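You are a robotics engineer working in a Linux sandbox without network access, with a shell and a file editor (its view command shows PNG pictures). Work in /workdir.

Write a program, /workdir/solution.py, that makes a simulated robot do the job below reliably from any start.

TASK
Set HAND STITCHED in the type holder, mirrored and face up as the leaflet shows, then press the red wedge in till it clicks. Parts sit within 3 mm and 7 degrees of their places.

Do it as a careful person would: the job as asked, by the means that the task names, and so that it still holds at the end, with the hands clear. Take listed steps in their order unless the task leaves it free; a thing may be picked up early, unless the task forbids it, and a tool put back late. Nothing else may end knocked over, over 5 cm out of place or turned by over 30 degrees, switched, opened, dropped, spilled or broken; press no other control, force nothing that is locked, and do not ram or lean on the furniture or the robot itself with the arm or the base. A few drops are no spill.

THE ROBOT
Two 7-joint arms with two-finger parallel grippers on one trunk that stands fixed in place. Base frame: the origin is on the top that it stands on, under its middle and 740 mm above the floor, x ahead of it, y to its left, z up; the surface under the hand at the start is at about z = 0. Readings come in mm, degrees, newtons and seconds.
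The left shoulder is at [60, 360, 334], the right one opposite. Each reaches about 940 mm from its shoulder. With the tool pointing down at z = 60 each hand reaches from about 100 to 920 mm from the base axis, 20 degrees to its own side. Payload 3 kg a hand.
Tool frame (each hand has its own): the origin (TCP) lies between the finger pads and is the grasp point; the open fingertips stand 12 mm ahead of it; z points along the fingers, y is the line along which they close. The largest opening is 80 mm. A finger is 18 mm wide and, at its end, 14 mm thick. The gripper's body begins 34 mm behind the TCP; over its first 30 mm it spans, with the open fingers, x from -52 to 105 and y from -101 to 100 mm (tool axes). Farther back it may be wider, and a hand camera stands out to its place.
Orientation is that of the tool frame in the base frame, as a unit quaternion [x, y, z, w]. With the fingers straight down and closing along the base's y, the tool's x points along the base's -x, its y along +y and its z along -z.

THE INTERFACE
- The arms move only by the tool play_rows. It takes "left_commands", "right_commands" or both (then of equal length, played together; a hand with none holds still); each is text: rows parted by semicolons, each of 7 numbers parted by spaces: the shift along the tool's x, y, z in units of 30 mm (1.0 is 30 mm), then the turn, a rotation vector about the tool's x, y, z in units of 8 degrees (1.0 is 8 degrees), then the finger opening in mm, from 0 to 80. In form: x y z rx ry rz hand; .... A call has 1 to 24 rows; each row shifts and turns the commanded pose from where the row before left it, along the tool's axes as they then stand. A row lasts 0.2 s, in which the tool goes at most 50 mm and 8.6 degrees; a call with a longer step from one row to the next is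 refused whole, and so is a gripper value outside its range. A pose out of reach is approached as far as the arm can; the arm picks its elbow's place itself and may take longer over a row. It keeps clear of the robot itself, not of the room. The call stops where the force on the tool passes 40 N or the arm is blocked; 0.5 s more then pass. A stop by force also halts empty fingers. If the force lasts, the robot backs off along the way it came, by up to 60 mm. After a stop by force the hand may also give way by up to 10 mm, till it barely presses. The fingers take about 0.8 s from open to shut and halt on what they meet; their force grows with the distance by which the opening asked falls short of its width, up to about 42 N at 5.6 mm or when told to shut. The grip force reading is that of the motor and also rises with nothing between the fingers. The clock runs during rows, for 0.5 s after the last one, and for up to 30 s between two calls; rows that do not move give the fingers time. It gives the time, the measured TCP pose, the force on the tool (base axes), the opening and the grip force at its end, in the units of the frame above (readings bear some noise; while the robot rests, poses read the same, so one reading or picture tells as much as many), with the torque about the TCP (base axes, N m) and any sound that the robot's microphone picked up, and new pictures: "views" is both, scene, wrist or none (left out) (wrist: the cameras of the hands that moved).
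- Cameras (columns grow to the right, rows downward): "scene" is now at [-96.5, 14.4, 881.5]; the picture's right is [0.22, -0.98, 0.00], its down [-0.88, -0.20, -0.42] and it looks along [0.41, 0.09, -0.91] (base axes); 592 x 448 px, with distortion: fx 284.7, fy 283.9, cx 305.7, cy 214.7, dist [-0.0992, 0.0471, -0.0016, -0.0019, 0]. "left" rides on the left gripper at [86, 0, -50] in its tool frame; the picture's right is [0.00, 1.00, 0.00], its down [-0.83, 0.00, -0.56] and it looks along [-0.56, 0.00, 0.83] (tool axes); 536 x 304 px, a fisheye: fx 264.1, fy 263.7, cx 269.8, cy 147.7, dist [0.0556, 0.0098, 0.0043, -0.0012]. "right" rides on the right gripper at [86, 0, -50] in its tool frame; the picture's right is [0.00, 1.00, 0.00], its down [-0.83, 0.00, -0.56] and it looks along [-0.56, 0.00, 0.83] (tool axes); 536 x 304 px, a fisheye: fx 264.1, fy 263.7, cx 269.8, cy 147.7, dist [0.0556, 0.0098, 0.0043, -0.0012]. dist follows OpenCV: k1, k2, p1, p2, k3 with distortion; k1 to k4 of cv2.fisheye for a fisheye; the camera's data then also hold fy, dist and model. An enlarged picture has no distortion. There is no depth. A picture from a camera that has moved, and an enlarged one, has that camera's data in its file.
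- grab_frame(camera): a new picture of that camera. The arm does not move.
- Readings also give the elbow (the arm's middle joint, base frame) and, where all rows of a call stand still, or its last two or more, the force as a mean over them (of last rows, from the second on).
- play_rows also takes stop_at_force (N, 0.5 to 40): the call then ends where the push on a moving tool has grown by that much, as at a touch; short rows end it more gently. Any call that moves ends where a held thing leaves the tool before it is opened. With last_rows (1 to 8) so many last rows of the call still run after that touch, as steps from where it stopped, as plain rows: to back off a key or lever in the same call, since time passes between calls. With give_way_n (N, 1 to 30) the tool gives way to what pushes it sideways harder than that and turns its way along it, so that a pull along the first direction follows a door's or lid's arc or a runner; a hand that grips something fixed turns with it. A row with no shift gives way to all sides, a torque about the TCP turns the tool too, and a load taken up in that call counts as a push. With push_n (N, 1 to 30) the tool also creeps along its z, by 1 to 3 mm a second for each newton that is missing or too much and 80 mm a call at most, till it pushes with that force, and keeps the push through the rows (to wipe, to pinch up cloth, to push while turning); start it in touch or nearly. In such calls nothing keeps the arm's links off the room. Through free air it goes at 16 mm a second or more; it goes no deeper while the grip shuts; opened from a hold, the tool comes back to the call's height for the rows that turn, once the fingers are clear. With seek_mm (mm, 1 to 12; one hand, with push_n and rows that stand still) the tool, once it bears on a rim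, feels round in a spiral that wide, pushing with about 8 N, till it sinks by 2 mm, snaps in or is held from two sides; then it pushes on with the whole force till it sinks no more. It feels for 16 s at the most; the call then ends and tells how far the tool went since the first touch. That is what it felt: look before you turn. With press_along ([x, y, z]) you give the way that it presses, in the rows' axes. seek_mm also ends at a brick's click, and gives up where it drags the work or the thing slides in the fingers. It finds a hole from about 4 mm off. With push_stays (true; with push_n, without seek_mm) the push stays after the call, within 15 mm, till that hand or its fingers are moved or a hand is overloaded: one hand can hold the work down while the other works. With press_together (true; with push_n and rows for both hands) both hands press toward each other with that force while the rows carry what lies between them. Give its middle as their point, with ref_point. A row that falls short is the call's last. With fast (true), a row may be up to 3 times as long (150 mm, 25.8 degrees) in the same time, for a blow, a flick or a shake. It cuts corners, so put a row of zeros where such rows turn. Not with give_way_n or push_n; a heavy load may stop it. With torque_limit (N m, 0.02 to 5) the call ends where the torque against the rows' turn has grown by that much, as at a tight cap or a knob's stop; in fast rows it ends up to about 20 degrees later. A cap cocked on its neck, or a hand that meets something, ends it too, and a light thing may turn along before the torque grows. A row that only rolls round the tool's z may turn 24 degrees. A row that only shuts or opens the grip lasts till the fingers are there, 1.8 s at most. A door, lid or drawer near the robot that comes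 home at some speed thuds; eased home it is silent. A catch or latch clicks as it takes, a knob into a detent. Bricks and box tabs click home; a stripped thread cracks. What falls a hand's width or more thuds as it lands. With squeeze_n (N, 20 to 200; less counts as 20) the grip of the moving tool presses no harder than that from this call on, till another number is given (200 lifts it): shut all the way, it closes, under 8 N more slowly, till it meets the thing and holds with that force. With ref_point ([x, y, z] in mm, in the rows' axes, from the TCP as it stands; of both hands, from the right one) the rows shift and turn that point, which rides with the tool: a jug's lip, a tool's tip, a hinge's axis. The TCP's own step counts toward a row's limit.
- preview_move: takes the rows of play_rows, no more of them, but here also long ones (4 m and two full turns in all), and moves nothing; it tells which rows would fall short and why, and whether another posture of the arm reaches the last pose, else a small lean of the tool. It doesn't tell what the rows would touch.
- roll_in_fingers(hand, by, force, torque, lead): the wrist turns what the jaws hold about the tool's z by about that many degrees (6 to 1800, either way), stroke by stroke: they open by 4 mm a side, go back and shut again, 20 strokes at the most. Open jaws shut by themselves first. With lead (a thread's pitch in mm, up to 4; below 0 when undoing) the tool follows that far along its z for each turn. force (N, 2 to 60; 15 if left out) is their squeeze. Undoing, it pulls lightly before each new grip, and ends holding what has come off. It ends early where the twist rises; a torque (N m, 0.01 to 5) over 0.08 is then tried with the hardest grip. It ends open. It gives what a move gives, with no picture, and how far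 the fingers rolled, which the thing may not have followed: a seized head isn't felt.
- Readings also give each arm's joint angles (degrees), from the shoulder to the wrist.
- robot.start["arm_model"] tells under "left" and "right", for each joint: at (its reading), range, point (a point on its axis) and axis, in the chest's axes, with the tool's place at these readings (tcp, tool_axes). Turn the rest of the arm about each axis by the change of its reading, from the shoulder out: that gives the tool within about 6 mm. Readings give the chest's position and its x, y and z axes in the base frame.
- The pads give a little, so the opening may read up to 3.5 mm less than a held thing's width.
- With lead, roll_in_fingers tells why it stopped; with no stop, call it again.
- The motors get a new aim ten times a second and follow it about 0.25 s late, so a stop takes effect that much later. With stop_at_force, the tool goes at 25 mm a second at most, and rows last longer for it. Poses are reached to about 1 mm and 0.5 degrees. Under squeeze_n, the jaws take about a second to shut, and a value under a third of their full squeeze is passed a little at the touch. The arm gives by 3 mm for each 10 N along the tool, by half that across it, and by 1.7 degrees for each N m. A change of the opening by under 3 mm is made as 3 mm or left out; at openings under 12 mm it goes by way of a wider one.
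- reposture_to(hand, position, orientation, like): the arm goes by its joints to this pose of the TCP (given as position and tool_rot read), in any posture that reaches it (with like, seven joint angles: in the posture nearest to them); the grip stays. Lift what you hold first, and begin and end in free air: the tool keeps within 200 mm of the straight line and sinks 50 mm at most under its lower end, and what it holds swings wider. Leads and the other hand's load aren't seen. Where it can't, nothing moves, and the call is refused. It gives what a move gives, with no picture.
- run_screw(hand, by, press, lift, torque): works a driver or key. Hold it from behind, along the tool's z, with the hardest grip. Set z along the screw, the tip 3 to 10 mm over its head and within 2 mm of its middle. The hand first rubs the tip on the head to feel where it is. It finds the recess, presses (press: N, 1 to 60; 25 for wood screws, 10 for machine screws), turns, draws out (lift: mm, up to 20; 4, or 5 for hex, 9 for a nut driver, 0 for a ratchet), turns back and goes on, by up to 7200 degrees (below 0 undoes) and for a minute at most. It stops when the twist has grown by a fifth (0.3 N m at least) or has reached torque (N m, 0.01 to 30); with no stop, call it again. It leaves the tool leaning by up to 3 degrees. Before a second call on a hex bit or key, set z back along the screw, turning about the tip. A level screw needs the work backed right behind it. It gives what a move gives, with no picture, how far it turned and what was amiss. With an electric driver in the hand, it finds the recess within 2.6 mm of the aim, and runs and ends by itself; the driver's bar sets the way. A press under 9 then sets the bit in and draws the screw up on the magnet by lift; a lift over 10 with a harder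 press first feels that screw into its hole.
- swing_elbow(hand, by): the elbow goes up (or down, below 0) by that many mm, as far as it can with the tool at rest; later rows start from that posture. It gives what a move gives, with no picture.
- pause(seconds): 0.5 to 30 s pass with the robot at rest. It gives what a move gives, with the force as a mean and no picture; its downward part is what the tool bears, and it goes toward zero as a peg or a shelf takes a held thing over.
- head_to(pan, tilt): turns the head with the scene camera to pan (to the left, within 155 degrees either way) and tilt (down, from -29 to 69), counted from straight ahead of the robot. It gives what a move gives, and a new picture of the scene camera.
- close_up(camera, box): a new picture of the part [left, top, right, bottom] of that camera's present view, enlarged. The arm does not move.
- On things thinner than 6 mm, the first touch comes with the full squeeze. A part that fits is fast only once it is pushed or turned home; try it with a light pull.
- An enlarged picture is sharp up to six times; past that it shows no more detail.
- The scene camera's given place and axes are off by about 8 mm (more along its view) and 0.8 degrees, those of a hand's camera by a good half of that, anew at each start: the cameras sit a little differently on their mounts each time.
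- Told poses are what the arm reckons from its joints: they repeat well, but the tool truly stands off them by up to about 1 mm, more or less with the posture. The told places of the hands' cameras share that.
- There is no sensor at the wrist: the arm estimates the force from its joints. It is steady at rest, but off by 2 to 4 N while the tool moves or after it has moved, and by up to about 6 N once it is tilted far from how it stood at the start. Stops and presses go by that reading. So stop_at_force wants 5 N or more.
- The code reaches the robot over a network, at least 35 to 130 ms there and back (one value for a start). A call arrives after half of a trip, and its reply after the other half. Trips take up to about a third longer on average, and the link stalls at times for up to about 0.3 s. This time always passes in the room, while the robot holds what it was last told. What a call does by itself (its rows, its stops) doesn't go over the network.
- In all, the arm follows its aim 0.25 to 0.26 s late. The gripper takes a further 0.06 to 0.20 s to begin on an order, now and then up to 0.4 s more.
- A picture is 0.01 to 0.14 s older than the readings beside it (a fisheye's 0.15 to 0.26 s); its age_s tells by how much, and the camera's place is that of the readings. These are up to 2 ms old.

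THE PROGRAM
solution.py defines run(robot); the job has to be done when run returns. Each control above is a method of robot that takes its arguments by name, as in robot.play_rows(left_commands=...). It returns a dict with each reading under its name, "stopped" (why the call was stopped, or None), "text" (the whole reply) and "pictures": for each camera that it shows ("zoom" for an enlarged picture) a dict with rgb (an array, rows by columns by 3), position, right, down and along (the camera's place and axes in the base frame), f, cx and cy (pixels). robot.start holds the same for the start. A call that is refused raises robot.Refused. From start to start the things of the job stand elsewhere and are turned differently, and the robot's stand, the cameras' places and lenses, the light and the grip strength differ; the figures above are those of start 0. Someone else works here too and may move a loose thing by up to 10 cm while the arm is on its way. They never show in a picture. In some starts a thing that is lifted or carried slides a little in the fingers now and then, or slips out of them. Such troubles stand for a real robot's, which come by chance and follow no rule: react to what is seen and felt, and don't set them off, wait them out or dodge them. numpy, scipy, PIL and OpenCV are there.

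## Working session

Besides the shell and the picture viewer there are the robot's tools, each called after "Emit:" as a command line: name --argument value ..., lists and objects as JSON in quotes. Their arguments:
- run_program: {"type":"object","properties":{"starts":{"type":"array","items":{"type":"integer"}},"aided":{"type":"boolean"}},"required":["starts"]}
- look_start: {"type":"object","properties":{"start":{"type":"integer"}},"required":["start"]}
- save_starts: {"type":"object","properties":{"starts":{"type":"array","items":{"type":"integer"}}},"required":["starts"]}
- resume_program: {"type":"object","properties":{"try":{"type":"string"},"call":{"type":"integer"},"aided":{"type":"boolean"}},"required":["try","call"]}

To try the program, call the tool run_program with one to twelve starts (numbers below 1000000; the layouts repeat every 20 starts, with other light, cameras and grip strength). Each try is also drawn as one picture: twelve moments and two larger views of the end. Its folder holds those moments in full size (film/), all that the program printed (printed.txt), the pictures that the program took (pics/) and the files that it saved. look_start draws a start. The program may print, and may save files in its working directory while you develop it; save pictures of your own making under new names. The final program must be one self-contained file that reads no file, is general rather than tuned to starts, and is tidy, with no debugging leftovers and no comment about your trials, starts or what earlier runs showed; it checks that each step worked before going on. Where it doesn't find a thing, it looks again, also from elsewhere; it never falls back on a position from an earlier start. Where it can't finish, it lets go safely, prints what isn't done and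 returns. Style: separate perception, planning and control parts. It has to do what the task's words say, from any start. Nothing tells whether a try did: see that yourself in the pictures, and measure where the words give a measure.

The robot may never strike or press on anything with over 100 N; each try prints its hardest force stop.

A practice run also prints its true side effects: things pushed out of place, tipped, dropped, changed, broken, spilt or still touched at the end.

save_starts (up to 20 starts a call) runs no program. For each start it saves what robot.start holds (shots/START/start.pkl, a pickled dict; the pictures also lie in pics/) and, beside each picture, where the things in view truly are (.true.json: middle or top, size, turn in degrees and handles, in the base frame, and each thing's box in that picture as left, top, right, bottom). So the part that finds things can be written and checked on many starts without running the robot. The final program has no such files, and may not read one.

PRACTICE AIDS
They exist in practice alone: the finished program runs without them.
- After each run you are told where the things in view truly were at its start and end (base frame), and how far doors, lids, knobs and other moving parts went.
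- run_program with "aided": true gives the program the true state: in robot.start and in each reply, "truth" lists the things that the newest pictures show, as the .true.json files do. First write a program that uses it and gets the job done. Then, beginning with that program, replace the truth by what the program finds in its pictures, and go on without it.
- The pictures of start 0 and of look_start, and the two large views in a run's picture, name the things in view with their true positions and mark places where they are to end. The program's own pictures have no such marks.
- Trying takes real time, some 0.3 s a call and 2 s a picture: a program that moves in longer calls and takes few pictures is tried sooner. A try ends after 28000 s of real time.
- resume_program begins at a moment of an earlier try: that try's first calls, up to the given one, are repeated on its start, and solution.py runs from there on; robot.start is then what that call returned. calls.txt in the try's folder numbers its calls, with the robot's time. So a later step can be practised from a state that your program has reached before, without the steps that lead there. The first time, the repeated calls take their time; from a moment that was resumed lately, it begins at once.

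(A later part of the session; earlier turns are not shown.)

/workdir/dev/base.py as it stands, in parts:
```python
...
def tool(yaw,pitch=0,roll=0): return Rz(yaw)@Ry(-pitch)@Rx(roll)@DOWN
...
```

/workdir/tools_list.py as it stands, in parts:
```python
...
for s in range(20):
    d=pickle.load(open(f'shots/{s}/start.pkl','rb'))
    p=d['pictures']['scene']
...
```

Emit:
run_program --starts '[0]'

```text
start 0: the program ran to its end; ended at 38 s after 25 calls; force stops 0; side effects: none; picture: runs/007_start0/film.png
truly, at the start (base frame, mm): type holder middle [320.0, -8.0, 13.0], turned -1.0 degrees; spacer block middle [295.0, -255.0, 15.0], turned -87.0 degrees; letter d type middle [230.0, 363.0, 17.0], turned -84.0 degrees; letter e type middle [345.0, -255.0, 17.0], turned -90.0 degrees; letter h type middle [245.0, -255.0, 17.0], turned 92.0 degrees; letter c type middle [326.0, -219.0, 17.0], turned -61.0 degrees; letter t type middle [295.0, -155.0, 17.0], turned -95.0 degrees; letter i type middle [345.0, -155.0, 17.0], turned -96.0 degrees; letter t type middle [233.0, 313.0, 17.0], turned -86.0 degrees; letter s type middle [245.0, -155.0, 17.0], turned -88.0 degrees; spacer block middle [279.0, 367.0, 15.0], turned -80.0 degrees; letter d type middle [337.0, 271.0, 17.0], turned -82.0 degrees; letter n type middle [237.0, 263.0, 17.0], turned 97.0 degrees; letter a type middle [287.0, 267.0, 17.0], turned -80.0 degrees; letter h type middle [329.0, 370.0, 17.0], turned -80.0 degrees; spacer block middle [333.0, 321.0, 15.0], turned 3.0 degrees
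truly, at the end (base frame, mm): type holder middle [320.0, -8.0, 13.0], turned -1.0 degrees; spacer block middle [295.0, -255.0, 15.0], turned -87.0 degrees; letter d type middle [230.0, 363.0, 17.0], turned -84.0 degrees; letter e type middle [345.0, -255.0, 17.0], turned -90.0 degrees; letter h type middle [245.0, -255.0, 17.0], turned 92.0 degrees; letter c type middle [326.0, -219.0, 17.0], turned -61.0 degrees; letter t type middle [295.0, -155.0, 17.0], turned -95.0 degrees; letter i type middle [345.0, -155.0, 17.0], turned -96.0 degrees; letter t type middle [233.0, 313.0, 17.0], turned -86.0 degrees; letter s type middle [245.0, -155.0, 17.0], turned -88.0 degrees; spacer block middle [279.0, 367.0, 15.0], turned -80.0 degrees; letter d type middle [337.0, 271.0, 17.0], turned -82.0 degrees; letter n type middle [237.0, 263.0, 17.0], turned 97.0 degrees; letter a type middle [287.0, 267.0, 17.0], turned -80.0 degrees; letter h type middle [329.0, 370.0, 17.0], turned -80.0 degrees; spacer block middle [333.0, 321.0, 15.0], turned 3.0 degrees
, 0.0] degrees about the base axes)", 'right hand would fall short': "row 7, 8, 9, 10 (row 7: the arm would meet the robot's body; short by 31.0 mm and 0.0 degrees; no clear posture reaches the last pose from here; it does with the tool turned by [0.0, 30.0, 0.0] degrees about the base axes)", 'pictures': {}}
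{'stopped': None, 'text': 'right hand would fall short: row 15, 16, 17 (row 15: the arm would meet the other arm; short by 14.0 mm and 2.0 degrees; another posture of the arm reaches the last pose)', 'right hand would fall short': 'row 15, 16, 17 (row 15: the arm would meet the other arm; short by 14.0 mm and 2.0 degrees; another posture of the arm reaches the last pose)', 'pictures': {}}
right go [300. 130.  10.] err [ -0.5  -0.3 110.6] [ 0.06 -0.05  0.15] F [-0.7, -0.7, -0.1] gap 29.7 0.1 q [-43.6, -43.6, 116.2, 134.3, -36.9, 19.0, 117.9]  
50 [299.5 129.7 120.6] 9.9
right go [300. 130.  10.] err [ -0.1   0.5 114.8] [-0.36  9.43 -0.07] F [1.2, 0.4, 1.3] gap 29.7 0.2 q [-43.5, -42.9, 116.1, 134.1, -38.4, 20.3, 118.4]  
60 [299.9 130.5 124.8] 14.1
right go [300. 130.  10.] err [-0.3  0.6  5.1] [-0.18 -0.2  -0.18] F [1.5, -1.5, -0.7] gap 29.7 0.0 q [-89.3, -50.4, 141.6, 105.7, 61.4, 73.8, 17.2] stopped in row 17 (right hand): the force on the tool changed by as much as was asked; the commanded pose now lies on the row's line, as far along as the tool got 
-35 [299.7 130.6  15.1] 23.7
right go [300. 130.  10.] err [0.6 0.4 4.8] [-0.02  0.18  0.26] F [1.3, 0.0, -0.9] gap 29.7 0.3 q [-93.2, -55.6, 140.7, 99.1, 64.4, 87.0, 15.3] stopped in row 17 (right hand): the force on the tool changed by as much as was asked; the commanded pose now lies on the row's line, as far along as the tool got 
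-45 [300.6 130.4  14.8] 31.9
4.600000000000001 t: 37.9
left_position: [329.8, 560.5, 479.7]
left_tool_rot: [-0.342, 0.94, 0.0, 0.0]
left_contact_force: [0.2, -0.1, -0.7]
left_wrist_torque: [0.18, 0.03, -0.3]
left_finger_gap: 80.0
left_grip_force: 0.0
left_joint angles: [-25.9, -40.5, -7.5, 133.7, -4.9, 86.6, 8.8]
left_elbow: [-73.0, 306.9, 627.0]
right_position: [329.6, 300.5, 79.1]
right_tool_rot: [0.738, -0.674, 0.002, 0.0]
right_contact_force: [0.8, -0.6, -0.9]
right_wrist_torque: [0.2, 0.13, 0.12]
right_finger_gap: 29.7
right_grip_force: 0.2
right_joint angles: [49.0, 50.5, 23.7, 84.7, -24.2, 50.0, -14.4]
right_elbow: [226.0, -118.1, 477.0]
chest position: [-0.2, 0.1, 334.2]
chest axes: [[1.0, 0.0, 0.0], [0.0, 1.0, 0.0], [0.0, 0.0, 1.0]]
head pan, tilt: [12.8, 65.0]
```

```bash
cd /workdir; head -c 3500 $(ls -d runs/* | tail -1)/printed.txt
```

```text
1.9 [329.8, 560.4, 480.6] [-25.9, -40.6, -7.5, 133.6, -4.7, 86.6, 8.8] None ['stopped', 'text', 't', 'chest position', 'chest axes', 'head pan, tilt', 'pictures']
right go [ 450. -233.  330.] err [-0.3 -0.6 -0.3] [ 0.    0.   -0.11] F [-0.2, -1.9, 1.0] gap 29.7 0.2 q [10.1, -24.0, 7.4, 143.7, 3.4, 60.2, 15.2]  
{'stopped': None, 'text': 'every row is in reach', 'every row is in reach': '', 'pictures': {}}
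{'stopped': None, 'text': 'right hand would fall short: row 19, 20 (row 19: the arm would meet the other arm; short by 38.0 mm and 5.0 degrees; no clear posture reaches the last pose from here)', 'right hand would fall short': 'row 19, 20 (row 19: the arm would meet the other arm; short by 38.0 mm and 5.0 degrees; no clear posture reaches the last pose from here)', 'pictures': {}}
{'stopped': None, 'text': "right hand would fall short: row 7, 8, 9, 10 (row 7: the arm would meet the robot's body; short by 31.0 mm and 0.0 degrees; no clear posture reaches the last pose from here; it does with the tool turned by [0.0, 30.0, 0.0] degrees about the base axes)", 'right hand would fall short': "row 7, 8, 9, 10 (row 7: the arm would meet the robot's body; short by 31.0 mm and 0.0 degrees; no clear posture reaches the last pose from here; it does with the tool turned by [0.0, 30.0, 0.0] degrees about the base axes)", 'pictures': {}}
{'stopped': None, 'text': 'right hand would fall short: row 15, 16, 17 (row 15: the arm would meet the other arm; short by 14.0 mm and 2.0 degrees; another posture of the arm reaches the last pose)', 'right hand would fall short': 'row 15, 16, 17 (row 15: the arm would meet the other arm; short by 14.0 mm and 2.0 degrees; another posture of the arm reaches the last pose)', 'pictures': {}}
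right go [300. 130.  10.] err [ -0.5  -0.3 110.6] [ 0.06 -0.05  0.15] F [-0.7, -0.7, -0.1] gap 29.7 0.1 q [-43.6, -43.6, 116.2, 134.3, -36.9, 19.0, 117.9]  
50 [299.5 129.7 120.6] 9.9
right go [300. 130.  10.] err [ -0.1   0.5 114.8] [-0.36  9.43 -0.07] F [1.2, 0.4, 1.3] gap 29.7 0.2 q [-43.5, -42.9, 116.1, 134.1, -38.4, 20.3, 118.4]  
60 [299.9 130.5 124.8] 14.1
right go [300. 130.  10.] err [-0.3  0.6  5.1] [-0.18 -0.2  -0.18] F [1.5, -1.5, -0.7] gap 29.7 0.0 q [-89.3, -50.4, 141.6, 105.7, 61.4, 73.8, 17.2] stopped in row 17 (right hand): the force on the tool changed by as much as was asked; the commanded pose now lies on the row's line, as far along as the tool got 
-35 [299.7 130.6  15.1] 23.7
right go [300. 130.  10.] err [0.6 0.4 4.8] [-0.02  0.18  0.26] F [1.3, 0.0, -0.9] gap 29.7 0.3 q [-93.2, -55.6, 140.7, 99.1, 64.4, 87.0, 15.3] stopped in row 17 (right hand): the force on the tool changed by as much as was asked; the commanded pose now lies on the row's line, as far along as the tool got 
-45 [300.6 130.4  14.8] 31.9
4.600000000000001 t: 37.9
left_position: [329.8, 560.5, 479.7]
left_tool_rot: [-0.342, 0.94, 0.0, 0.0]
left_contact_force: [0.2, -0.1, -0.7]
left_wrist_torque: [0.18, 0.03, -0.3]
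left_finger_gap: 80.0
left_grip_force: 0.0
left_joint angles: [-25.9, -40.5, -7.5, 133.7, -4.9, 86.6, 8.8]
left_elbow: [-73.0, 306.9, 627.0]
right_position: [329.6, 300.5, 79.1]
right_tool_rot: [0.738, -0.674, 0.002, 0.0]
right_contact_force: [0.8, -0.6, -0.9]
right_wrist_torque: [0.2, 0.13, 0.12]
right_finger_gap: 29.7
right_grip_force: 0.2
right_joint angles: [49.0, 50.5, 23.7, 84.7, -24.2, 50.0, -14.4]
right_elbow: [226.0, -118.1, 477.0]
chest position: [-0.2, 0.1, 334.2]
chest axes: [[1.0, 0.0, 0.0], [0.0, 1.0, 0.0], [0.0, 0.0,
```

```bash
mkdir -p /workdir/src && cd /workdir && cat > src/00_head.py <<'E'
"""Sets HAND STITCHED in the type holder, mirrored and face up, and locks it with the wedge.

The file has five parts: geometry and object models, perception, planning, control and the job.
Lengths are in mm, angles in degrees and forces in newtons. A pose is a 4 x 4 matrix.
"""
from dataclasses import dataclass, field
from functools import lru_cache

import cv2
import numpy as np
from scipy import ndimage
from scipy.optimize import least_squares
from scipy.spatial.transform import Rotation

# ======================================================================================
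# Geometry
# ======================================================================================

HANDS = ("left", "right")
UP = np.array([0.0, 0.0, 1.0])


def pose(position=(0, 0, 0), axes=None):
    result = np.eye(4)
    result[:3, 3] = position
    if axes is not None:
        result[:3, :3] = axes
    return result


def shift(x=0.0, y=0.0, z=0.0):
    return pose((x, y, z))


def turn(x=0.0, y=0.0, z=0.0):
    """The pose that turns by a rotation vector."""
    return pose(axes=Rotation.from_rotvec([x, y, z], degrees=True).as_matrix())


def inverse(frame):
    return pose(-frame[:3, :3].T @ frame[:3, 3], frame[:3, :3].T)


def apply(frame, points):
    return np.asarray(points, float) @ frame[:3, :3].T + frame[:3, 3]


def nudged(frame, step):
    """The frame moved along and about its own axes by six numbers."""
    return frame @ shift(*step[:3]) @ turn(*step[3:])


def difference(first, second):
    """The six numbers that nudge the first frame into the second."""
    between = inverse(first) @ second
    spin = Rotation.from_matrix(between[:3, :3]).as_rotvec(degrees=True)
    return np.concatenate([between[:3, 3], spin])


def at_height(frame, z):
    return shift(z=z - frame[2, 3]) @ frame


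def wrap(angle, middle=0.0):
    return (angle - middle + 180.0) % 360.0 - 180.0 + middle


def heading(frame):
    """The turn about the vertical, read from the y axis, which stays level in a leaning tool."""
    return float(np.degrees(np.arctan2(-frame[0, 1], frame[1, 1])))


def tool_pose(position, yaw, lean=0.0):
    """A tool that points down; a positive lean lifts the camera's side and steepens its view."""
    return shift(*position) @ turn(z=yaw) @ turn(y=180.0 + lean)


def unit(vectors):
    return vectors / np.maximum(np.linalg.norm(vectors, axis=-1, keepdims=True), 1e-9)


E
cat > src/40_arm.py <<'E'
class ArmModel:
    """Forward and inverse kinematics of one arm, for many poses at a time."""

    REST = np.array([0.0, 15.0, 0.0, 110.0, 0.0, 60.0, -45.0])
    STIFFNESS = np.array([0.1, 0.3, 1.5, 0.3, 0.6, 0.3, 0.1]) / 90.0**2
    SEEDS = ((0, 20, 0, 120, 0), (-50, -20, 70, 160, 50), (50, -20, -70, 160, -50))

    def __init__(self, start, hand):
        model = start["arm_model"][hand]
        chest = pose(start["chest position"], np.array(start["chest axes"]).T)
        self.at = np.array(model["at"])
        self.limits = np.array(model["range"])
        self.points = apply(chest, model["point"])
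        self.axes = unit(np.array(model["axis"]) @ chest[:3, :3].T)
        tool_axes = Rotation.from_matrix(np.array(model["tool_axes"]).T).as_matrix()
        self.tool = chest @ pose(model["tcp"], tool_axes)
        self.shoulder = self.points[0]
        self.sense = np.sign(self.axes[0, 2])

    def forward(self, joints):
        """The tool poses, and each joint's point and axis."""
        frames = np.tile(np.eye(4), (len(joints), 1, 1))
        points, axes = [], []
        for point, axis, angles in zip(self.points, self.axes, (joints - self.at).T):
            points.append(frames[:, :3, :3] @ point + frames[:, :3, 3])
            axes.append(frames[:, :3, :3] @ axis)
            link = np.tile(np.eye(4), (len(joints), 1, 1))
            link[:, :3, :3] = Rotation.from_rotvec(np.outer(angles, axis), degrees=True).as_matrix()
            link[:, :3, 3] = point - link[:, :3, :3] @ point
            frames = frames @ link
        return frames @ self.tool, np.stack(points, 1), np.stack(axes, 1)

    def strain(self, joints):
        """How awkward each posture is, and the gradient of that."""
        low = 6.0 * np.exp((self.limits[:, 0] - joints) / 7.0)
        high = 6.0 * np.exp((joints - self.limits[:, 1]) / 7.0)
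        stretch = np.zeros_like(joints)
        stretch[:, 3] = np.exp((42.0 - joints[:, 3]) / 7.0)
        bend = joints - self.REST
        value = (low + high + stretch + self.STIFFNESS * bend**2).sum(1)
        return value, (high - low - stretch) / 7.0 + 2.0 * self.STIFFNESS * bend

    def refine(self, joints, targets, rounds=45):
        for index in range(rounds):
            tools, points, axes = self.forward(joints)
            spin = Rotation.from_matrix(targets[:, :3, :3] @ tools[:, :3, :3].transpose(0, 2, 1))
            error = np.hstack([(targets - tools)[:, :3, 3] / 300.0, spin.as_rotvec()])
            swing = np.cross(axes, tools[:, None, :3, 3] - points) / 300.0
            jacobian = np.concatenate([swing, axes], 2).transpose(0, 2, 1)
            gram = jacobian @ jacobian.transpose(0, 2, 1) + 1e-3 * np.eye(6)
            ease = -np.clip(2.5 * self.strain(joints)[1], -0.1, 0.1) * (index < rounds - 10)
            rest = error - (jacobian @ ease[..., None])[..., 0]
            step = ease + (jacobian.transpose(0, 2, 1) @ np.linalg.solve(gram, rest[..., None]))[..., 0]
            step /= np.maximum(1.0, np.abs(step).max(1, keepdims=True) / 0.3)
            joints = np.clip(joints + np.degrees(step), *self.limits.T)
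        return joints, np.linalg.norm(error, axis=1) < 0.004

    def solve(self, targets):
        """The easiest posture for each pose and its strain, which is infinite out of reach."""
        targets = np.array(targets)
        away = targets[:, :2, 3] - self.shoulder[:2]
        bearing = np.degrees(np.arctan2(away[:, 1], away[:, 0]))
        yaws = np.array([heading(target) for target in targets])
        roll = wrap(self.sense * (bearing - yaws), self.limits[6].mean())
        seeds = []
        for seed in self.SEEDS:
            joints = np.tile([*seed, 40.0, 0.0], (len(targets), 1))
            joints[:, 0] += self.sense * bearing
            joints[:, 6] = roll
            seeds.append(joints)
        joints, reached = self.refine(np.vstack(seeds), np.tile(targets, (len(seeds), 1, 1)))
        strain = np.where(reached, self.strain(joints)[0], np.inf).reshape(len(seeds), -1)
        best, index = strain.argmin(0), np.arange(len(targets))
        return joints.reshape(len(seeds), -1, 7)[best, index], strain[best, index]


E
cat > dev/t_ik.py <<'E'
exec(open('src/00_head.py').read()); exec(open('src/40_arm.py').read())
import pickle,time
np.set_printoptions(precision=1,suppress=True,linewidth=200)
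d=pickle.load(open('shots/0/start.pkl','rb'))
A={h:ArmModel(d,h) for h in HANDS}
for name,p,yaw in [('D0',(230,363,27),-84),('D16',(261,470,27),-95),('T16',(255,420,27),-97),('N16',(249,371,27),86),('H18',(249,-375,27),-95),('_18',(322,-376,27),169)]:
    for h in HANDS:
        c=[(y,l) for y in (yaw,yaw+180) for l in (-20,0,20,35)]
        t=time.time();q,s=A[h].solve([tool_pose(p,y,l) for y,l in c]+[tool_pose(np.add(p,[0,0,45]),y,l) for y,l in c]);t=time.time()-t
        for i,(y,l) in enumerate(c):
            if s[i]+s[i+8]<9: print(name,h,y,l,q[i],round(s[i],1),round(s[i+8],1))
print(t)
E
python3 dev/t_ik.py
```

```text
D0 right -84 0 [  58.7   62.6   25.9   71.8  -29.5   52.  -185.6] 0.9 0.8
D0 right -84 20 [  51.4   58.5   27.1   89.3  -35.3   21.1 -181.5] 0.8 0.8
D0 right -84 35 [  50.2   59.9   23.8   94.2  -42.8   -0.8 -175.7] 0.8 0.8
D0 right 96 -20 [ 70.7  53.3   6.7  91.2   6.9  17.2 -28.4] 0.2 0.2
D0 right 96 0 [ 76.   58.8   1.   72.9  -1.2  48.3 -18.7] 0.2 0.2
D16 left 85 35 [-40.1  12.3   1.6 164.3  42.9  37.2   4.5] 1.8 2.7
D16 right -95 20 [  72.6   80.5    8.1   38.7   -5.8   41.3 -188.8] 3.1 1.5
D16 right -95 35 [  64.4   75.    17.7   58.9  -21.7   14.1 -181.5] 1.1 0.9
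D16 right 85 -20 [ 75.1  80.3   2.1  38.7   2.   41.3 -11.2] 2.5 1.0
T16 left 83 35 [-30.5  10.5   2.2 168.9  53.5  35.1   1.4] 3.3 5.6
T16 right -97 20 [  65.1   64.6   14.2   70.7  -18.2   26.7 -178.9] 0.7 0.6
T16 right -97 35 [  63.    64.5   13.2   79.1  -28.2    3.7 -170.2] 0.7 0.6
T16 right 83 -20 [74.2 63.4  2.2 71.2  1.9 25.7 -9.8] 0.3 0.3
N16 right 86 -20 [ 72.2  54.8   3.7  88.2   3.7  17.5 -15.5] 0.2 0.2
N16 right 86 0 [ 74.9  61.5   0.8  67.6  -0.9  50.9 -10.1] 0.3 0.2
N16 right 266 0 [  65.1   62.9   15.6   67.2  -17.6   52.1 -182.6] 0.7 0.7
N16 right 266 20 [  58.2   57.3   18.6   87.1  -27.1   19.8 -175.9] 0.6 0.6
N16 right 266 35 [  60.2   57.8   12.5   93.   -32.3   -3.6 -169.4] 0.7 0.6
H18 left -95 -20 [ 70.   55.7   6.3  86.2   6.7  19.8 -28.2] 0.2 0.2
H18 left -95 0 [ 75.   62.5   0.9  65.7  -1.   51.8 -19. ] 0.3 0.3
H18 left 85 0 [  59.2   66.2   25.9   64.6  -29.1   55.2 -187.1] 1.0 1.0
H18 left 85 20 [  50.7   61.2   28.2   84.4  -35.3   23.8 -182.8] 0.8 0.8
H18 left 85 35 [  48.4   62.6   26.1   90.   -42.5    2.2 -177.6] 0.9 0.8
_18 left 169 0 [  69.5   69.2    1.6   53.    -1.8   57.8 -119.9] 0.7 0.5
_18 left 169 20 [  77.2   63.2   -6.4   68.   -18.6   41.4 -103.1] 0.4 0.3
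_18 left 169 35 [ 84.6  63.2 -14.8  72.2 -33.5  36.4 -85.9] 0.4 0.4
_18 left 349 -20 [ 79.4  63.4  -9.6  68.3 -14.6  40.9  75.1] 0.5 0.5
_18 left 349 0 [70.5 69.2 -0.1 53.1  0.2 57.7 59.3] 0.7 0.6
_18 right 169 -20 [ -11.4   11.     6.6  165.     2.2   23.9 -175.9] 2.1 2.6
_18 right 349 20 [ 25.3  12.5 -24.2 164.3  21.4  25.6  -9.3] 1.8 2.3
_18 right 349 35 [ -4.7  16.4  -0.3 154.8   5.1  43.7   1.2] 0.5 0.6
0.018596172332763672
```

```bash
cd /workdir && cat > src/10_view.py <<'E'
# ======================================================================================
# Perception: cameras
# ======================================================================================

CAMERA_AXES = unit(np.array([[0.0, 1.0, 0.0], [-0.827, 0.0, -0.562], [-0.562, 0.0, 0.827]])).T
NOMINAL_MOUNT = pose((86.0, 0.0, -50.0), CAMERA_AXES)


class View:
    """One picture of a hand's camera, with the tool's pose and opening when it was taken."""

    def __init__(self, picture, tool, opening, mount=NOMINAL_MOUNT):
        self.rgb = np.asarray(picture["rgb"])
        self.focal = np.array([picture["f"], picture.get("fy", picture["f"])], float)
        self.centre = np.array([picture["cx"], picture["cy"]], float)
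        self.bend = np.asarray(picture["dist"]) if picture.get("model") == "fisheye" else None
        self.tool, self.opening, self.mount = tool, opening, mount
        self.size = np.array(self.rgb.shape[1::-1])

    @property
    def camera(self):
        return self.tool @ self.mount

    def project(self, points, camera=None):
        local = apply(inverse(self.camera if camera is None else camera), points)
        flat = local[..., :2] / np.maximum(local[..., 2:], 1e-3)
        if self.bend is not None:
            radius = np.linalg.norm(flat, axis=-1, keepdims=True) + 1e-12
            angle = np.arctan(radius)
            flat = flat * angle * np.polyval([*self.bend[::-1], 1.0], angle**2) / radius
        return flat * self.focal + self.centre

    def on_level(self, pixels, z):
        """Where the rays through these pixels meet the level plane at height z."""
        flat = (np.asarray(pixels, float) - self.centre) / self.focal
        if self.bend is not None:
            radius = np.linalg.norm(flat, axis=-1, keepdims=True) + 1e-12
            angle = radius
            for _ in range(8):
                angle = radius / np.polyval([*self.bend[::-1], 1.0], angle**2)
            flat = flat * np.tan(angle) / radius
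        rays = np.concatenate([flat, np.ones_like(flat[..., :1])], -1) @ self.camera[:3, :3].T
        eye = self.camera[:3, 3]
        return eye + rays * (z - eye[2]) / np.minimum(rays[..., 2:], -1e-3)


E
cat > dev/t_wall.py <<'E'
exec(open('src/00_head.py').read()); exec(open('src/10_view.py').read())
import pickle
ims=[]
for s in (0,1,5,16,18,19):
    d=pickle.load(open(f'shots/{s}/start.pkl','rb'))
    v=View(d['pictures']['right'],pose(d['right_position'],Rotation.from_quat(d['right_tool_rot']).as_matrix()),80)
    ys,xs=np.meshgrid(np.arange(100,-900,-2.),np.arange(900,400,-2.))
    uv=v.project(np.dstack([xs,ys,xs*0])).astype(np.float32)
    im=cv2.remap(v.rgb,uv[...,0],uv[...,1],1)[...,::-1].copy()
    for y in range(-400,-900,-100): cv2.putText(im,str(y),((100-y)//2-15,245),0,.35,(0,255,255)); im[225:235,(100-y)//2]=255
    for x in range(500,900,100): cv2.putText(im,str(x),(0,(900-x)//2+3),0,.35,(0,255,255))
    cv2.putText(im,str(s),(450,20),0,.6,(0,255,255)); ims.append(im)
cv2.imwrite('v.png',np.vstack([np.hstack(ims[:3]),np.hstack(ims[3:])]))
E
python3 dev/t_wall.py
```

```text
(no output)
```

View /workdir/v.png

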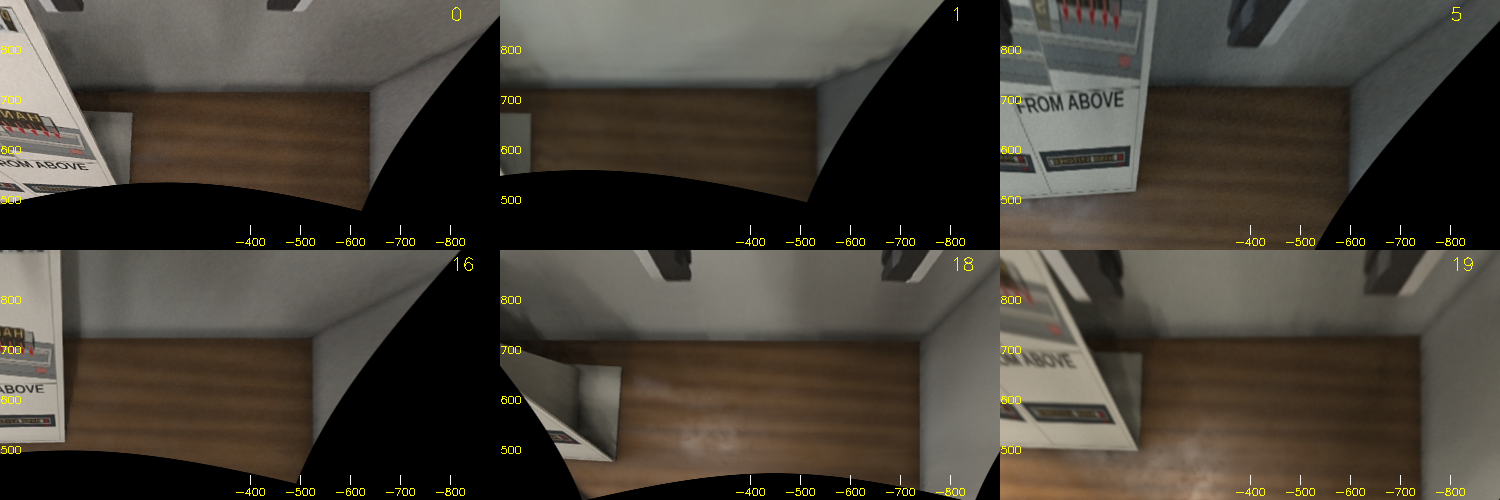

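```bash
cd /workdir
cat > src/60_control.py <<'E'
# ======================================================================================
# Control
# ======================================================================================


class Unreachable(Exception):
    """The arm cannot follow a path."""


class Slipped(Exception):
    """The piece has left the fingers."""


class Hand:
    """One arm with its gripper and camera."""

    def __init__(self, robot, name):
        self.robot, self.name = robot, name
        self.model = ArmModel(robot.start, name)
        self.mount = NOMINAL_MOUNT
        self.read(robot.start)
        self.aim, self.opening = self.tool, self.gap

    def read(self, reply):
        axes = Rotation.from_quat(reply[f"{self.name}_tool_rot"]).as_matrix()
        self.tool = pose(reply[f"{self.name}_position"], axes)
        self.joints = np.array(reply[f"{self.name}_joint angles"])
        self.gap = reply[f"{self.name}_finger_gap"]
        self.force = np.array(reply[f"{self.name}_contact_force"])
        return reply

    def rows(self, path, step):
        """Rows that lead from the present aim straight through each pose of the path."""
        rows, here, roll = [], self.aim, self.joints[6]
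        for goal in path:
            bearings = [np.arctan2(*(end[:2, 3] - self.model.shoulder[:2])[::-1]) for end in (here, goal)]
            swept = np.degrees(bearings[1] - bearings[0])
            yaw = wrap(heading(goal) - heading(here))
            if abs(yaw) > 20.0:
                yaw = wrap(yaw, swept - self.model.sense * (self.model.limits[6].mean() - roll))
            roll += self.model.sense * (swept - yaw)
            tilt = difference(turn(z=yaw) @ here, goal)[3:]
            travel = goal[:3, 3] - here[:3, 3]
            count = int(np.ceil(max(np.linalg.norm(travel) / step, np.hypot(yaw, np.linalg.norm(tilt)) / 8.0, 1.0)))
            start = here
            for part in np.arange(1, count + 1) / count:
                axes = (turn(z=yaw * part) @ start @ turn(*tilt * part))[:3, :3]
                there = pose(start[:3, 3] + travel * part, axes)
                rows.append((difference(here, there) / [30, 30, 30, 8, 8, 8], there))
                here = there
        return rows

    def commands(self, rows):
        text = ";".join(" ".join(f"{number:.5f}" for number in (*row, self.opening)) for row, _ in rows)
        return {f"{self.name}_commands": text}

    def move(self, *path, step=45.0, settle=1, **guards):
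        """Follows the path; returns why it was stopped, or None."""
        rows = self.rows(path, step)
        rows += [(np.zeros(6), rows[-1][1] if rows else self.aim)] * settle
        for first in range(0, len(rows), 24):
            part = rows[first:first + 24]
            reply = self.read(self.robot.play_rows(**self.commands(part), **guards))
            self.aim = part[-1][1]
            if reply["stopped"]:
                self.aim = self.tool
                return reply["stopped"]
        if not guards:
            self.aim = nudged(self.aim, 0.3 * difference(self.aim, self.tool))
        return None

    def look(self, box=None):
        if box is None:
            picture = self.robot.grab_frame(camera=self.name)["pictures"][self.name]
        else:
            picture = self.robot.close_up(camera=self.name, box=[int(edge) for edge in box])["pictures"]["zoom"]
        axes = np.array([picture["right"], picture["down"], picture["along"]]).T @ CAMERA_AXES.T
        tool = pose(self.tool[:3, 3], Rotation.from_matrix(axes).as_matrix())
        view = View(picture, tool, self.gap, self.mount)
        view.told = np.array(picture["position"])
        return view


E
cat > dev/e5.py <<'E'
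import pickle
np.set_printoptions(precision=1,suppress=True,linewidth=200)
def over(P,yaw,lean,dist):
    T=tool_pose((0,0,0),yaw,lean); return shift(*(np.array(P)-apply(T@NOMINAL_MOUNT,[0,0,dist])))@T
def cb(n,cx=270,cy=148): return [cx-n//2,cy-n//2,cx+n//2,cy+n//2]
def run(robot):
    H={h:Hand(robot,h) for h in HANDS}; log=[]; T={}
    orig=robot.play_rows
    def rec(tag,h,box=None):
        v=H[h].look(box); log.append((tag,h,dict(v.__dict__))); return v
    park={'left':tool_pose((400,400,520),0),'right':tool_pose((400,-330,520),0)}
    for h in HANDS:
        H[h].move(at_height(H[h].tool,400),park[h])
    for h,s in (('left',1),('right',-1)):
        a=H[h]
        a.move(over((300,55+s*240,0),0,28,400),settle=2); rec('wide',h); rec('tray',h,cb(200))
        r=robot.grab_frame(camera=h)
        for t in r['truth']: T[(t['name'],tuple(t['centre']))]=t
        hold=[t for t in T.values() if t['name']=='type holder'][0]['centre']
        for yaw,lean,dist in ((-40,30,300),(-130,10,290),(-75,0,300),(20,0,300)):
            print(h,a.move(over((hold[0],hold[1],20),s*yaw,lean,dist),settle=2),a.joints,difference(a.aim,a.tool)); rec('holder',h,cb(260))
        rec('fingers',h,[105,0,435,304])
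        a.move(tool_pose((350,s*200,400),0),park[h])
    pickle.dump((log,list(T.values())),open('log.pkl','wb'))
E
cat src/00_head.py src/10_view.py src/40_arm.py src/60_control.py dev/e5.py > solution.py
```

```text
(no output)
```

Emit:
run_program --starts '[1,12,16,17,18,29]' --aided true

```text
start 1: the program ran to its end; ended at 40 s after 30 calls; force stops 0; side effects: none; picture: runs/008_start1/film.png
truly, at the start (base frame, mm): type holder middle [309.0, 96.0, 13.0], turned 161.0 degrees; letter e type middle [344.0, -154.0, 17.0], turned -90.0 degrees; letter c type middle [334.0, -123.0, 17.0], turned 29.0 degrees; letter i type middle [333.0, -55.0, 17.0], turned 130.0 degrees; spacer block middle [283.0, 434.0, 15.0], turned -85.0 degrees; letter d type middle [333.0, 334.0, 17.0], turned -87.0 degrees; letter a type middle [283.0, 334.0, 17.0], turned -85.0 degrees; letter h type middle [333.0, 434.0, 17.0], turned -85.0 degrees; spacer block middle [333.0, 384.0, 15.0], turned -2.0 degrees; type leaflet middle [581.0, 247.0, 133.0], turned -91.0 degrees; letter p type middle [283.0, 384.0, 17.0], turned -95.0 degrees; first type case middle [283.0, 384.0, 5.0], turned -90.0 degrees; blue t-shirt middle [303.0, 686.0, 34.0], its own corners (two of the hem, then the upper outer ends) [[191.0, 720.0, 9.0], [298.0, 628.0, 6.0], [312.0, 643.0, 18.0], [264.0, 761.0, 5.0]], the middle of its top edge [366.0, 657.0, 9.0], 19% lying open; shallow basket middle [295.0, 678.0, 35.0], turned -90.0 degrees
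truly, at the end (base frame, mm): type holder middle [309.0, 96.0, 13.0], turned 161.0 degrees; spacer block middle [294.0, -154.0, 15.0], turned -87.0 degrees; letter d type middle [233.0, 434.0, 17.0], turned -89.0 degrees; letter e type middle [344.0, -154.0, 17.0], turned -90.0 degrees; letter h type middle [244.0, -154.0, 17.0], turned 92.0 degrees; letter c type middle [334.0, -123.0, 17.0], turned 29.0 degrees; letter t type middle [294.0, -54.0, 17.0], turned -95.0 degrees; letter i type middle [333.0, -55.0, 17.0], turned 130.0 degrees; letter t type middle [233.0, 384.0, 17.0], turned -91.0 degrees; letter s type middle [244.0, -54.0, 17.0], turned -88.0 degrees; spacer block middle [283.0, 434.0, 15.0], turned -85.0 degrees; letter d type middle [333.0, 334.0, 17.0], turned -87.0 degrees; letter n type middle [233.0, 334.0, 17.0], turned 92.0 degrees; letter a type middle [283.0, 334.0, 17.0], turned -85.0 degrees; letter h type middle [333.0, 434.0, 17.0], turned -85.0 degrees; spacer block middle [333.0, 384.0, 15.0], turned -2.0 degrees
left None [ 14.   -1.3  31.  133.1   2.9  78.    3.5] [ 0.1 -0.2  0.5 -0.2  0.1 -0.2]
left None [ 25.5 -23.5  18.9 160.5  -3.9  42.4 -84.2] [ 0.4  0.1 -0.1 -0.1  0.  -0. ]
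left None [ 23.8 -39.   18.6 171.5  16.   47.1 -47.6] [ 0.2  0.2 -0.2  0.1 -0.   0. ]
left None [ 13.2 -39.3  51.5 162.2  39.1  51.8  50.7] [-0.5  0.2  0.1  0.1 -0.1  0.1]
right None [ 40.   24.   19.6 100.1   2.2  85.5  19.3] [-0.3  0.1  0.1 -0.1  0.   0. ]
right None [ 33.1   3.8  26.3 131.6 -14.9  49.5 -60.4] [ 0.1 -0.1 -0.   0.1  0.2 -0. ]
right None [ 32.6  -9.2  26.6 146.9   6.   41.5 -20.8] [-0.3 -0.3  0.   0.  -0.1 -0. ]
right None [ 33.9   4.3  36.6 132.5  -3.6  44.4  93.2] [-0.2  0.7 -0.3  0.2  0.1  0.1]

start 12: the program ran to its end; ended at 41 s after 30 calls; force stops 0; side effects: none; picture: runs/008_start12/film.png
truly, at the start (base frame, mm): type holder middle [321.0, -13.0, 13.0], turned -15.0 degrees; spacer block middle [325.0, -175.0, 15.0], turned -13.0 degrees; letter d type middle [247.0, 350.0, 17.0], turned -86.0 degrees; letter e type middle [331.0, -265.0, 17.0], turned 43.0 degrees; letter h type middle [299.0, -278.0, 17.0], turned -6.0 degrees; letter c type middle [363.0, -217.0, 17.0], turned 96.0 degrees; letter t type middle [278.0, -159.0, 17.0], turned 114.0 degrees; letter i type middle [358.0, -168.0, 17.0], turned 87.0 degrees; letter t type middle [249.0, 300.0, 17.0], turned -88.0 degrees; spacer block middle [297.0, 352.0, 15.0], turned -82.0 degrees; letter d type middle [351.0, 255.0, 17.0], turned -84.0 degrees; letter n type middle [251.0, 250.0, 17.0], turned 95.0 degrees; letter a type middle [301.0, 252.0, 17.0], turned -81.0 degrees; letter h type middle [347.0, 355.0, 17.0], turned -82.0 degrees; spacer block middle [349.0, 305.0, 15.0], turned 1.0 degrees; type leaflet middle [610.0, 81.0, 133.0], turned -90.0 degrees
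truly, at the end (base frame, mm): type holder middle [321.0, -13.0, 13.0], turned -15.0 degrees; spacer block middle [325.0, -175.0, 15.0], turned -13.0 degrees; letter d type middle [247.0, 350.0, 17.0], turned -86.0 degrees; letter e type middle [331.0, -265.0, 17.0], turned 43.0 degrees; letter h type middle [299.0, -278.0, 17.0], turned -6.0 degrees; letter c type middle [363.0, -217.0, 17.0], turned 96.0 degrees; letter t type middle [278.0, -159.0, 17.0], turned 114.0 degrees; letter i type middle [358.0, -168.0, 17.0], turned 87.0 degrees; letter t type middle [249.0, 300.0, 17.0], turned -88.0 degrees; letter s type middle [263.0, -258.0, 17.0], turned -89.0 degrees; spacer block middle [297.0, 352.0, 15.0], turned -82.0 degrees; letter d type middle [351.0, 255.0, 17.0], turned -84.0 degrees; letter n type middle [251.0, 250.0, 17.0], turned 95.0 degrees; letter a type middle [301.0, 252.0, 17.0], turned -81.0 degrees; letter h type middle [347.0, 355.0, 17.0], turned -82.0 degrees; spacer block middle [349.0, 305.0, 15.0], turned 1.0 degrees
left None [ 27.3  14.3  25.9 114.6   0.9  81.7  13.8] [-0.1 -0.2  0.3  0.1  0.  -0. ]
left None [ 26.5  -7.2  25.8 144.   -9.3  45.  -71.1] [ 0.6  0.2 -0.2  0.1 -0.1 -0.2]
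left None [ 26.5 -20.7  25.8 157.4  13.2  42.2 -34. ] [ 0.3  0.3  0.1 -0.   0.1 -0.1]
left None [ 12.7 -13.1  53.6 146.1  15.4  43.   73.7] [-0.2 -0.2  0.  -0.1 -0.1  0.3]
right None [ 23.8  10.9  27.5 119.1   0.9  80.6  11.7] [-0.2  0.4  0.4  0.1 -0.1 -0. ]
right None [ 26.  -10.8  24.4 147.9  -7.7  44.  -74.3] [ 0.3 -0.1  0.  -0.1 -0.1  0.1]
right None [ 25.9 -24.5  24.3 160.7  14.3  42.9 -37.6] [ 0.  -0.1 -0.1  0.1  0.  -0.1]
right None [  9.9 -20.1  55.6 149.7  23.9  44.8  66. ] [-0.1  0.2 -0.3  0.2  0.1 -0.1]

start 16: the program ran to its end; ended at 30 s after 30 calls; force stops 0; side effects: none; picture: runs/008_start16/film.png
truly, at the start (base frame, mm): type holder middle [247.0, 179.0, 13.0], turned -40.0 degrees; spacer block middle [287.0, -168.0, 15.0], turned -93.0 degrees; letter d type middle [261.0, 470.0, 17.0], turned -95.0 degrees; letter e type middle [350.0, -170.0, 17.0], turned 42.0 degrees; letter h type middle [253.0, -164.0, 17.0], turned -57.0 degrees; letter c type middle [342.0, -123.0, 17.0], turned -91.0 degrees; letter t type middle [284.0, -70.0, 17.0], turned -115.0 degrees; letter i type middle [338.0, -82.0, 17.0], turned 146.0 degrees; letter t type middle [255.0, 420.0, 17.0], turned -97.0 degrees; spacer block middle [310.0, 464.0, 15.0], turned -91.0 degrees; letter d type middle [348.0, 359.0, 17.0], turned -93.0 degrees; letter n type middle [249.0, 371.0, 17.0], turned 86.0 degrees; letter a type middle [298.0, 365.0, 17.0], turned -91.0 degrees; letter h type middle [360.0, 458.0, 17.0], turned -91.0 degrees; spacer block middle [354.0, 408.0, 15.0], turned -8.0 degrees; type leaflet middle [606.0, 180.0, 133.0], turned -89.0 degrees
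truly, at the end (base frame, mm): type holder middle [247.0, 179.0, 13.0], turned -40.0 degrees; spacer block middle [287.0, -168.0, 15.0], turned -93.0 degrees; letter d type middle [261.0, 470.0, 17.0], turned -95.0 degrees; letter e type middle [350.0, -170.0, 17.0], turned 42.0 degrees; letter h type middle [253.0, -164.0, 17.0], turned -57.0 degrees; letter c type middle [342.0, -123.0, 17.0], turned -91.0 degrees; letter t type middle [284.0, -70.0, 17.0], turned -115.0 degrees; letter i type middle [338.0, -82.0, 17.0], turned 146.0 degrees; letter t type middle [255.0, 420.0, 17.0], turned -97.0 degrees; letter s type middle [248.0, -63.0, 17.0], turned -94.0 degrees; spacer block middle [310.0, 464.0, 15.0], turned -91.0 degrees; letter d type middle [348.0, 359.0, 17.0], turned -93.0 degrees; letter n type middle [249.0, 371.0, 17.0], turned 86.0 degrees; letter a type middle [298.0, 365.0, 17.0], turned -91.0 degrees; letter h type middle [360.0, 458.0, 17.0], turned -91.0 degrees; spacer block middle [354.0, 408.0, 15.0], turned -8.0 degrees
left None [ 15.8 -20.6  27.1 151.6   8.8  77.3  -5.3] [ 0.2 -0.1  0.3 -0.  -0.  -0. ]
left None [ 74.2 -56.2 -40.8 173.7 -47.7  66.4 -56.5] [-0.3  0.1  0.1  0.   0.   0.1]
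left None [ 90.3 -89.4 -60.9 173.9 -63.1  97.3 -21.1] [-20.3  17.4  -1.3  -1.2   3.7  21.6]
left None [ 91.5 -90.3 -61.2 173.8 -63.2  98.5 -17.3] [-38.1  70.4   0.   -4.2   2.   86.1]
right None [ 32.4 -12.4  10.6 137.   16.3  80.8  24. ] [  89.5 -169.9    6.2   -9.5   -1.1   17.1]
right None [ 32.4 -12.6  10.5 137.1  16.5  80.7  24. ] [159.7   0.7  -7.1 -27.3   7.9  78.3]
right None [ 32.5 -12.5  10.6 137.   16.5  80.7  24.1] [  77.9 -103.8  -44.8  -11.    17.8   43.3]
right None [ 32.5 -12.5  10.6 137.   16.5  80.7  24.1] [-114.9 -175.8  -61.8    5.5   19.4  -21.8]

start 17: the program ran to its end; ended at 42 s after 30 calls; force stops 0; side effects: none; picture: runs/008_start17/film.png
truly, at the start (base frame, mm): type holder middle [290.0, 108.0, 13.0], turned -32.0 degrees; spacer block middle [281.0, -242.0, 15.0], turned 14.0 degrees; letter d type middle [228.0, 359.0, 17.0], turned -85.0 degrees; letter e type middle [325.0, -269.0, 17.0], turned 18.0 degrees; letter h type middle [342.0, -236.0, 17.0], turned 136.0 degrees; letter c type middle [364.0, -204.0, 17.0], turned 36.0 degrees; letter t type middle [315.0, -173.0, 17.0], turned 70.0 degrees; letter i type middle [349.0, -164.0, 17.0], turned -104.0 degrees; letter t type middle [231.0, 309.0, 17.0], turned -87.0 degrees; letter s type middle [249.0, -274.0, 17.0], turned -25.0 degrees; spacer block middle [277.0, 362.0, 15.0], turned -81.0 degrees; letter d type middle [333.0, 265.0, 17.0], turned -83.0 degrees; letter n type middle [234.0, 259.0, 17.0], turned 96.0 degrees; letter a type middle [284.0, 262.0, 17.0], turned -81.0 degrees; letter h type middle [327.0, 365.0, 17.0], turned -81.0 degrees; spacer block middle [330.0, 315.0, 15.0], turned 2.0 degrees
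truly, at the end (base frame, mm): type holder middle [290.0, 108.0, 13.0], turned -32.0 degrees; spacer block middle [281.0, -242.0, 15.0], turned 14.0 degrees; letter d type middle [228.0, 359.0, 17.0], turned -85.0 degrees; letter e type middle [325.0, -269.0, 17.0], turned 18.0 degrees; letter h type middle [342.0, -236.0, 17.0], turned 136.0 degrees; letter c type middle [364.0, -204.0, 17.0], turned 36.0 degrees; letter t type middle [315.0, -173.0, 17.0], turned 70.0 degrees; letter i type middle [349.0, -164.0, 17.0], turned -104.0 degrees; letter t type middle [231.0, 309.0, 17.0], turned -87.0 degrees; letter s type middle [249.0, -274.0, 17.0], turned -25.0 degrees; spacer block middle [277.0, 362.0, 15.0], turned -81.0 degrees; letter d type middle [333.0, 265.0, 17.0], turned -83.0 degrees; letter n type middle [234.0, 259.0, 17.0], turned 96.0 degrees; letter a type middle [284.0, 262.0, 17.0], turned -81.0 degrees; letter h type middle [327.0, 365.0, 17.0], turned -81.0 degrees; spacer block middle [330.0, 315.0, 15.0], turned 2.0 degrees
left None [ 22.4  -4.9  22.9 137.2   4.7  77.5   2.7] [ 0.1 -0.3  0.3  0.2  0.2 -0.1]
left None [ 35.1 -27.2   9.8 164.2  -8.3  43.4 -80.2] [-0.1  0.1 -0.3 -0.2  0.2  0.1]
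left None [ 10.8 -50.1  36.3 173.6  33.6  55.6 -59.6] [-0.2  0.  -0.5  0.1  0.   0. ]
left None [  3.8 -58.8  63.3 163.   55.7  67.4  40.4] [-0.6 -0.  -0.1 -0.1 -0.2 -0. ]
right None [ 35.8  25.1  26.9 100.3   0.1  84.9  23.2] [-0.  -0.3  0.3  0.1 -0.2 -0. ]
right None [ 27.3   4.4  34.7 131.1 -15.5  50.3 -57.6] [-0.2 -0.3 -0.1 -0.1  0.  -0.1]
right None [ 27.5  -9.8  34.7 146.6   8.5  41.8 -19.6] [-0.2 -0.4  0.  -0.1 -0.   0.1]
right None [ 28.9   5.8  44.3 131.6  -5.9  44.5  97.2] [ 0.3  0.1 -0.1  0.1 -0.1 -0.1]

start 18: the program ran to its end; ended at 41 s after 30 calls; force stops 0; side effects: none; picture: runs/008_start18/film.png
truly, at the start (base frame, mm): type holder middle [348.0, -80.0, 13.0], turned -133.0 degrees; spacer block middle [322.0, -376.0, 15.0], turned 169.0 degrees; letter d type middle [250.0, 239.0, 17.0], turned -100.0 degrees; letter e type middle [248.0, -341.0, 17.0], turned 11.0 degrees; letter h type middle [249.0, -375.0, 17.0], turned -95.0 degrees; letter c type middle [345.0, -305.0, 17.0], turned -86.0 degrees; letter t type middle [295.0, -255.0, 17.0], turned -95.0 degrees; letter i type middle [345.0, -255.0, 17.0], turned -96.0 degrees; letter t type middle [239.0, 190.0, 17.0], turned -103.0 degrees; letter s type middle [245.0, -255.0, 17.0], turned -88.0 degrees; spacer block middle [298.0, 229.0, 15.0], turned -96.0 degrees; letter d type middle [326.0, 121.0, 17.0], turned -98.0 degrees; letter n type middle [229.0, 142.0, 17.0], turned 81.0 degrees; letter a type middle [277.0, 131.0, 17.0], turned -96.0 degrees; letter h type middle [347.0, 218.0, 17.0], turned -96.0 degrees; spacer block middle [337.0, 169.0, 15.0], turned -13.0 degrees
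truly, at the end (base frame, mm): type holder middle [348.0, -80.0, 13.0], turned -133.0 degrees; spacer block middle [322.0, -376.0, 15.0], turned 169.0 degrees; letter d type middle [250.0, 239.0, 17.0], turned -100.0 degrees; letter e type middle [248.0, -341.0, 17.0], turned 11.0 degrees; letter h type middle [249.0, -375.0, 17.0], turned -95.0 degrees; letter c type middle [345.0, -305.0, 17.0], turned -86.0 degrees; letter t type middle [295.0, -255.0, 17.0], turned -95.0 degrees; letter i type middle [345.0, -255.0, 17.0], turned -96.0 degrees; letter t type middle [239.0, 190.0, 17.0], turned -103.0 degrees; letter s type middle [245.0, -255.0, 17.0], turned -88.0 degrees; spacer block middle [298.0, 229.0, 15.0], turned -96.0 degrees; letter d type middle [326.0, 121.0, 17.0], turned -98.0 degrees; letter n type middle [229.0, 142.0, 17.0], turned 81.0 degrees; letter a type middle [277.0, 131.0, 17.0], turned -96.0 degrees; letter h type middle [347.0, 218.0, 17.0], turned -96.0 degrees; spacer block middle [337.0, 169.0, 15.0], turned -13.0 degrees
left None [40.3 25.1 15.2 97.5  1.7 87.1 15.3] [-0.1  0.2 -0.5  0.2 -0.1  0. ]
left None [ 32.9   4.8  21.9 130.4 -15.7  48.6 -64.5] [ 0.3  0.3  0.1 -0.1  0.1 -0. ]
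left None [ 31.9  -7.5  21.8 145.4   4.1  41.7 -24.7] [ 0.2  0.5 -0.1 -0.   0.1  0. ]
left None [ 34.7   3.8  31.2 132.9  -2.8  44.   87.7] [-0.2 -0.2 -0.3  0.   0.   0.1]
right None [ 10.3   6.   33.4 125.3  -1.   79.5   4.8] [-0.2 -0.1  0.1 -0.  -0.  -0. ]
right None [ 16.5 -16.6  25.4 153.8  -4.5  41.6 -85.7] [-0.4  0.2 -0.3 -0.   0.  -0.1]
right None [ 16.  -30.1  23.8 165.   17.   44.1 -50.4] [-0.  -0.1 -0.1 -0.  -0.1  0.1]
right None [  3.4 -32.8  56.  156.5  35.8  49.4  49.1] [ 0.3  0.1 -0.4  0.1 -0.1 -0.1]

start 29: the program crashed; ended at 0 s after 1 calls; force stops 0; side effects: none; picture: runs/008_start29/film.png
truly, at the start (base frame, mm): type holder middle [339.0, 65.0, 13.0], turned -153.0 degrees; letter d type middle [237.0, 332.0, 17.0], turned -85.0 degrees; letter e type middle [345.0, -255.0, 17.0], turned -90.0 degrees; letter c type middle [329.0, -206.0, 17.0], turned -139.0 degrees; letter t type middle [295.0, -155.0, 17.0], turned -95.0 degrees; letter i type middle [345.0, -155.0, 17.0], turned -96.0 degrees; spacer block middle [287.0, 335.0, 15.0], turned -81.0 degrees; letter d type middle [342.0, 237.0, 17.0], turned -83.0 degrees; letter a type middle [292.0, 235.0, 17.0], turned -81.0 degrees; letter h type middle [337.0, 337.0, 17.0], turned -81.0 degrees; spacer block middle [339.0, 287.0, 15.0], turned 2.0 degrees; type leaflet middle [599.0, 1.0, 133.0], turned -91.0 degrees; letter p type middle [289.0, 285.0, 17.0], turned -91.0 degrees; first type case middle [289.0, 285.0, 5.0], turned -87.0 degrees
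truly, at the end (base frame, mm): type holder middle [339.0, 65.0, 13.0], turned -153.0 degrees; letter d type middle [237.0, 332.0, 17.0], turned -85.0 degrees; letter e type middle [345.0, -255.0, 17.0], turned -90.0 degrees; letter c type middle [329.0, -206.0, 17.0], turned -139.0 degrees; letter t type middle [295.0, -155.0, 17.0], turned -95.0 degrees; letter i type middle [345.0, -155.0, 17.0], turned -96.0 degrees; spacer block middle [287.0, 335.0, 15.0], turned -81.0 degrees; letter d type middle [342.0, 237.0, 17.0], turned -83.0 degrees; letter a type middle [292.0, 235.0, 17.0], turned -81.0 degrees; letter h type middle [337.0, 337.0, 17.0], turned -81.0 degrees; spacer block middle [339.0, 287.0, 15.0], turned 2.0 degrees; type leaflet middle [599.0, 1.0, 133.0], turned -91.0 degrees; letter p type middle [289.0, 285.0, 17.0], turned -91.0 degrees; first type case middle [289.0, 285.0, 5.0], turned -87.0 degrees
Traceback (most recent call last):
  File "solution.py", line 299, in run
    H[h].move(at_height(H[h].tool,400),park[h])
    ~~~~~~~~~^^^^^^^^^^^^^^^^^^^^^^^^^^^^^^^^^^
  File "solution.py", line 266, in move
    reply = self.read(self.robot.play_rows(**self.commands(part), **guards))
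                      ~~~~~~~~~~~~~~~~~~~~^^^^^^^^^^^^^^^^^^^^^^^^^^^^^^^^^
Refused: 80.1 is not a number from 0 to 80
```

```bash
cd /workdir; ls runs
```

```text
002_start1
003_start0
004_start0
005_start0
006_start0
007_start0
008_start1
008_start12
008_start16
008_start17
008_start18
008_start29
```

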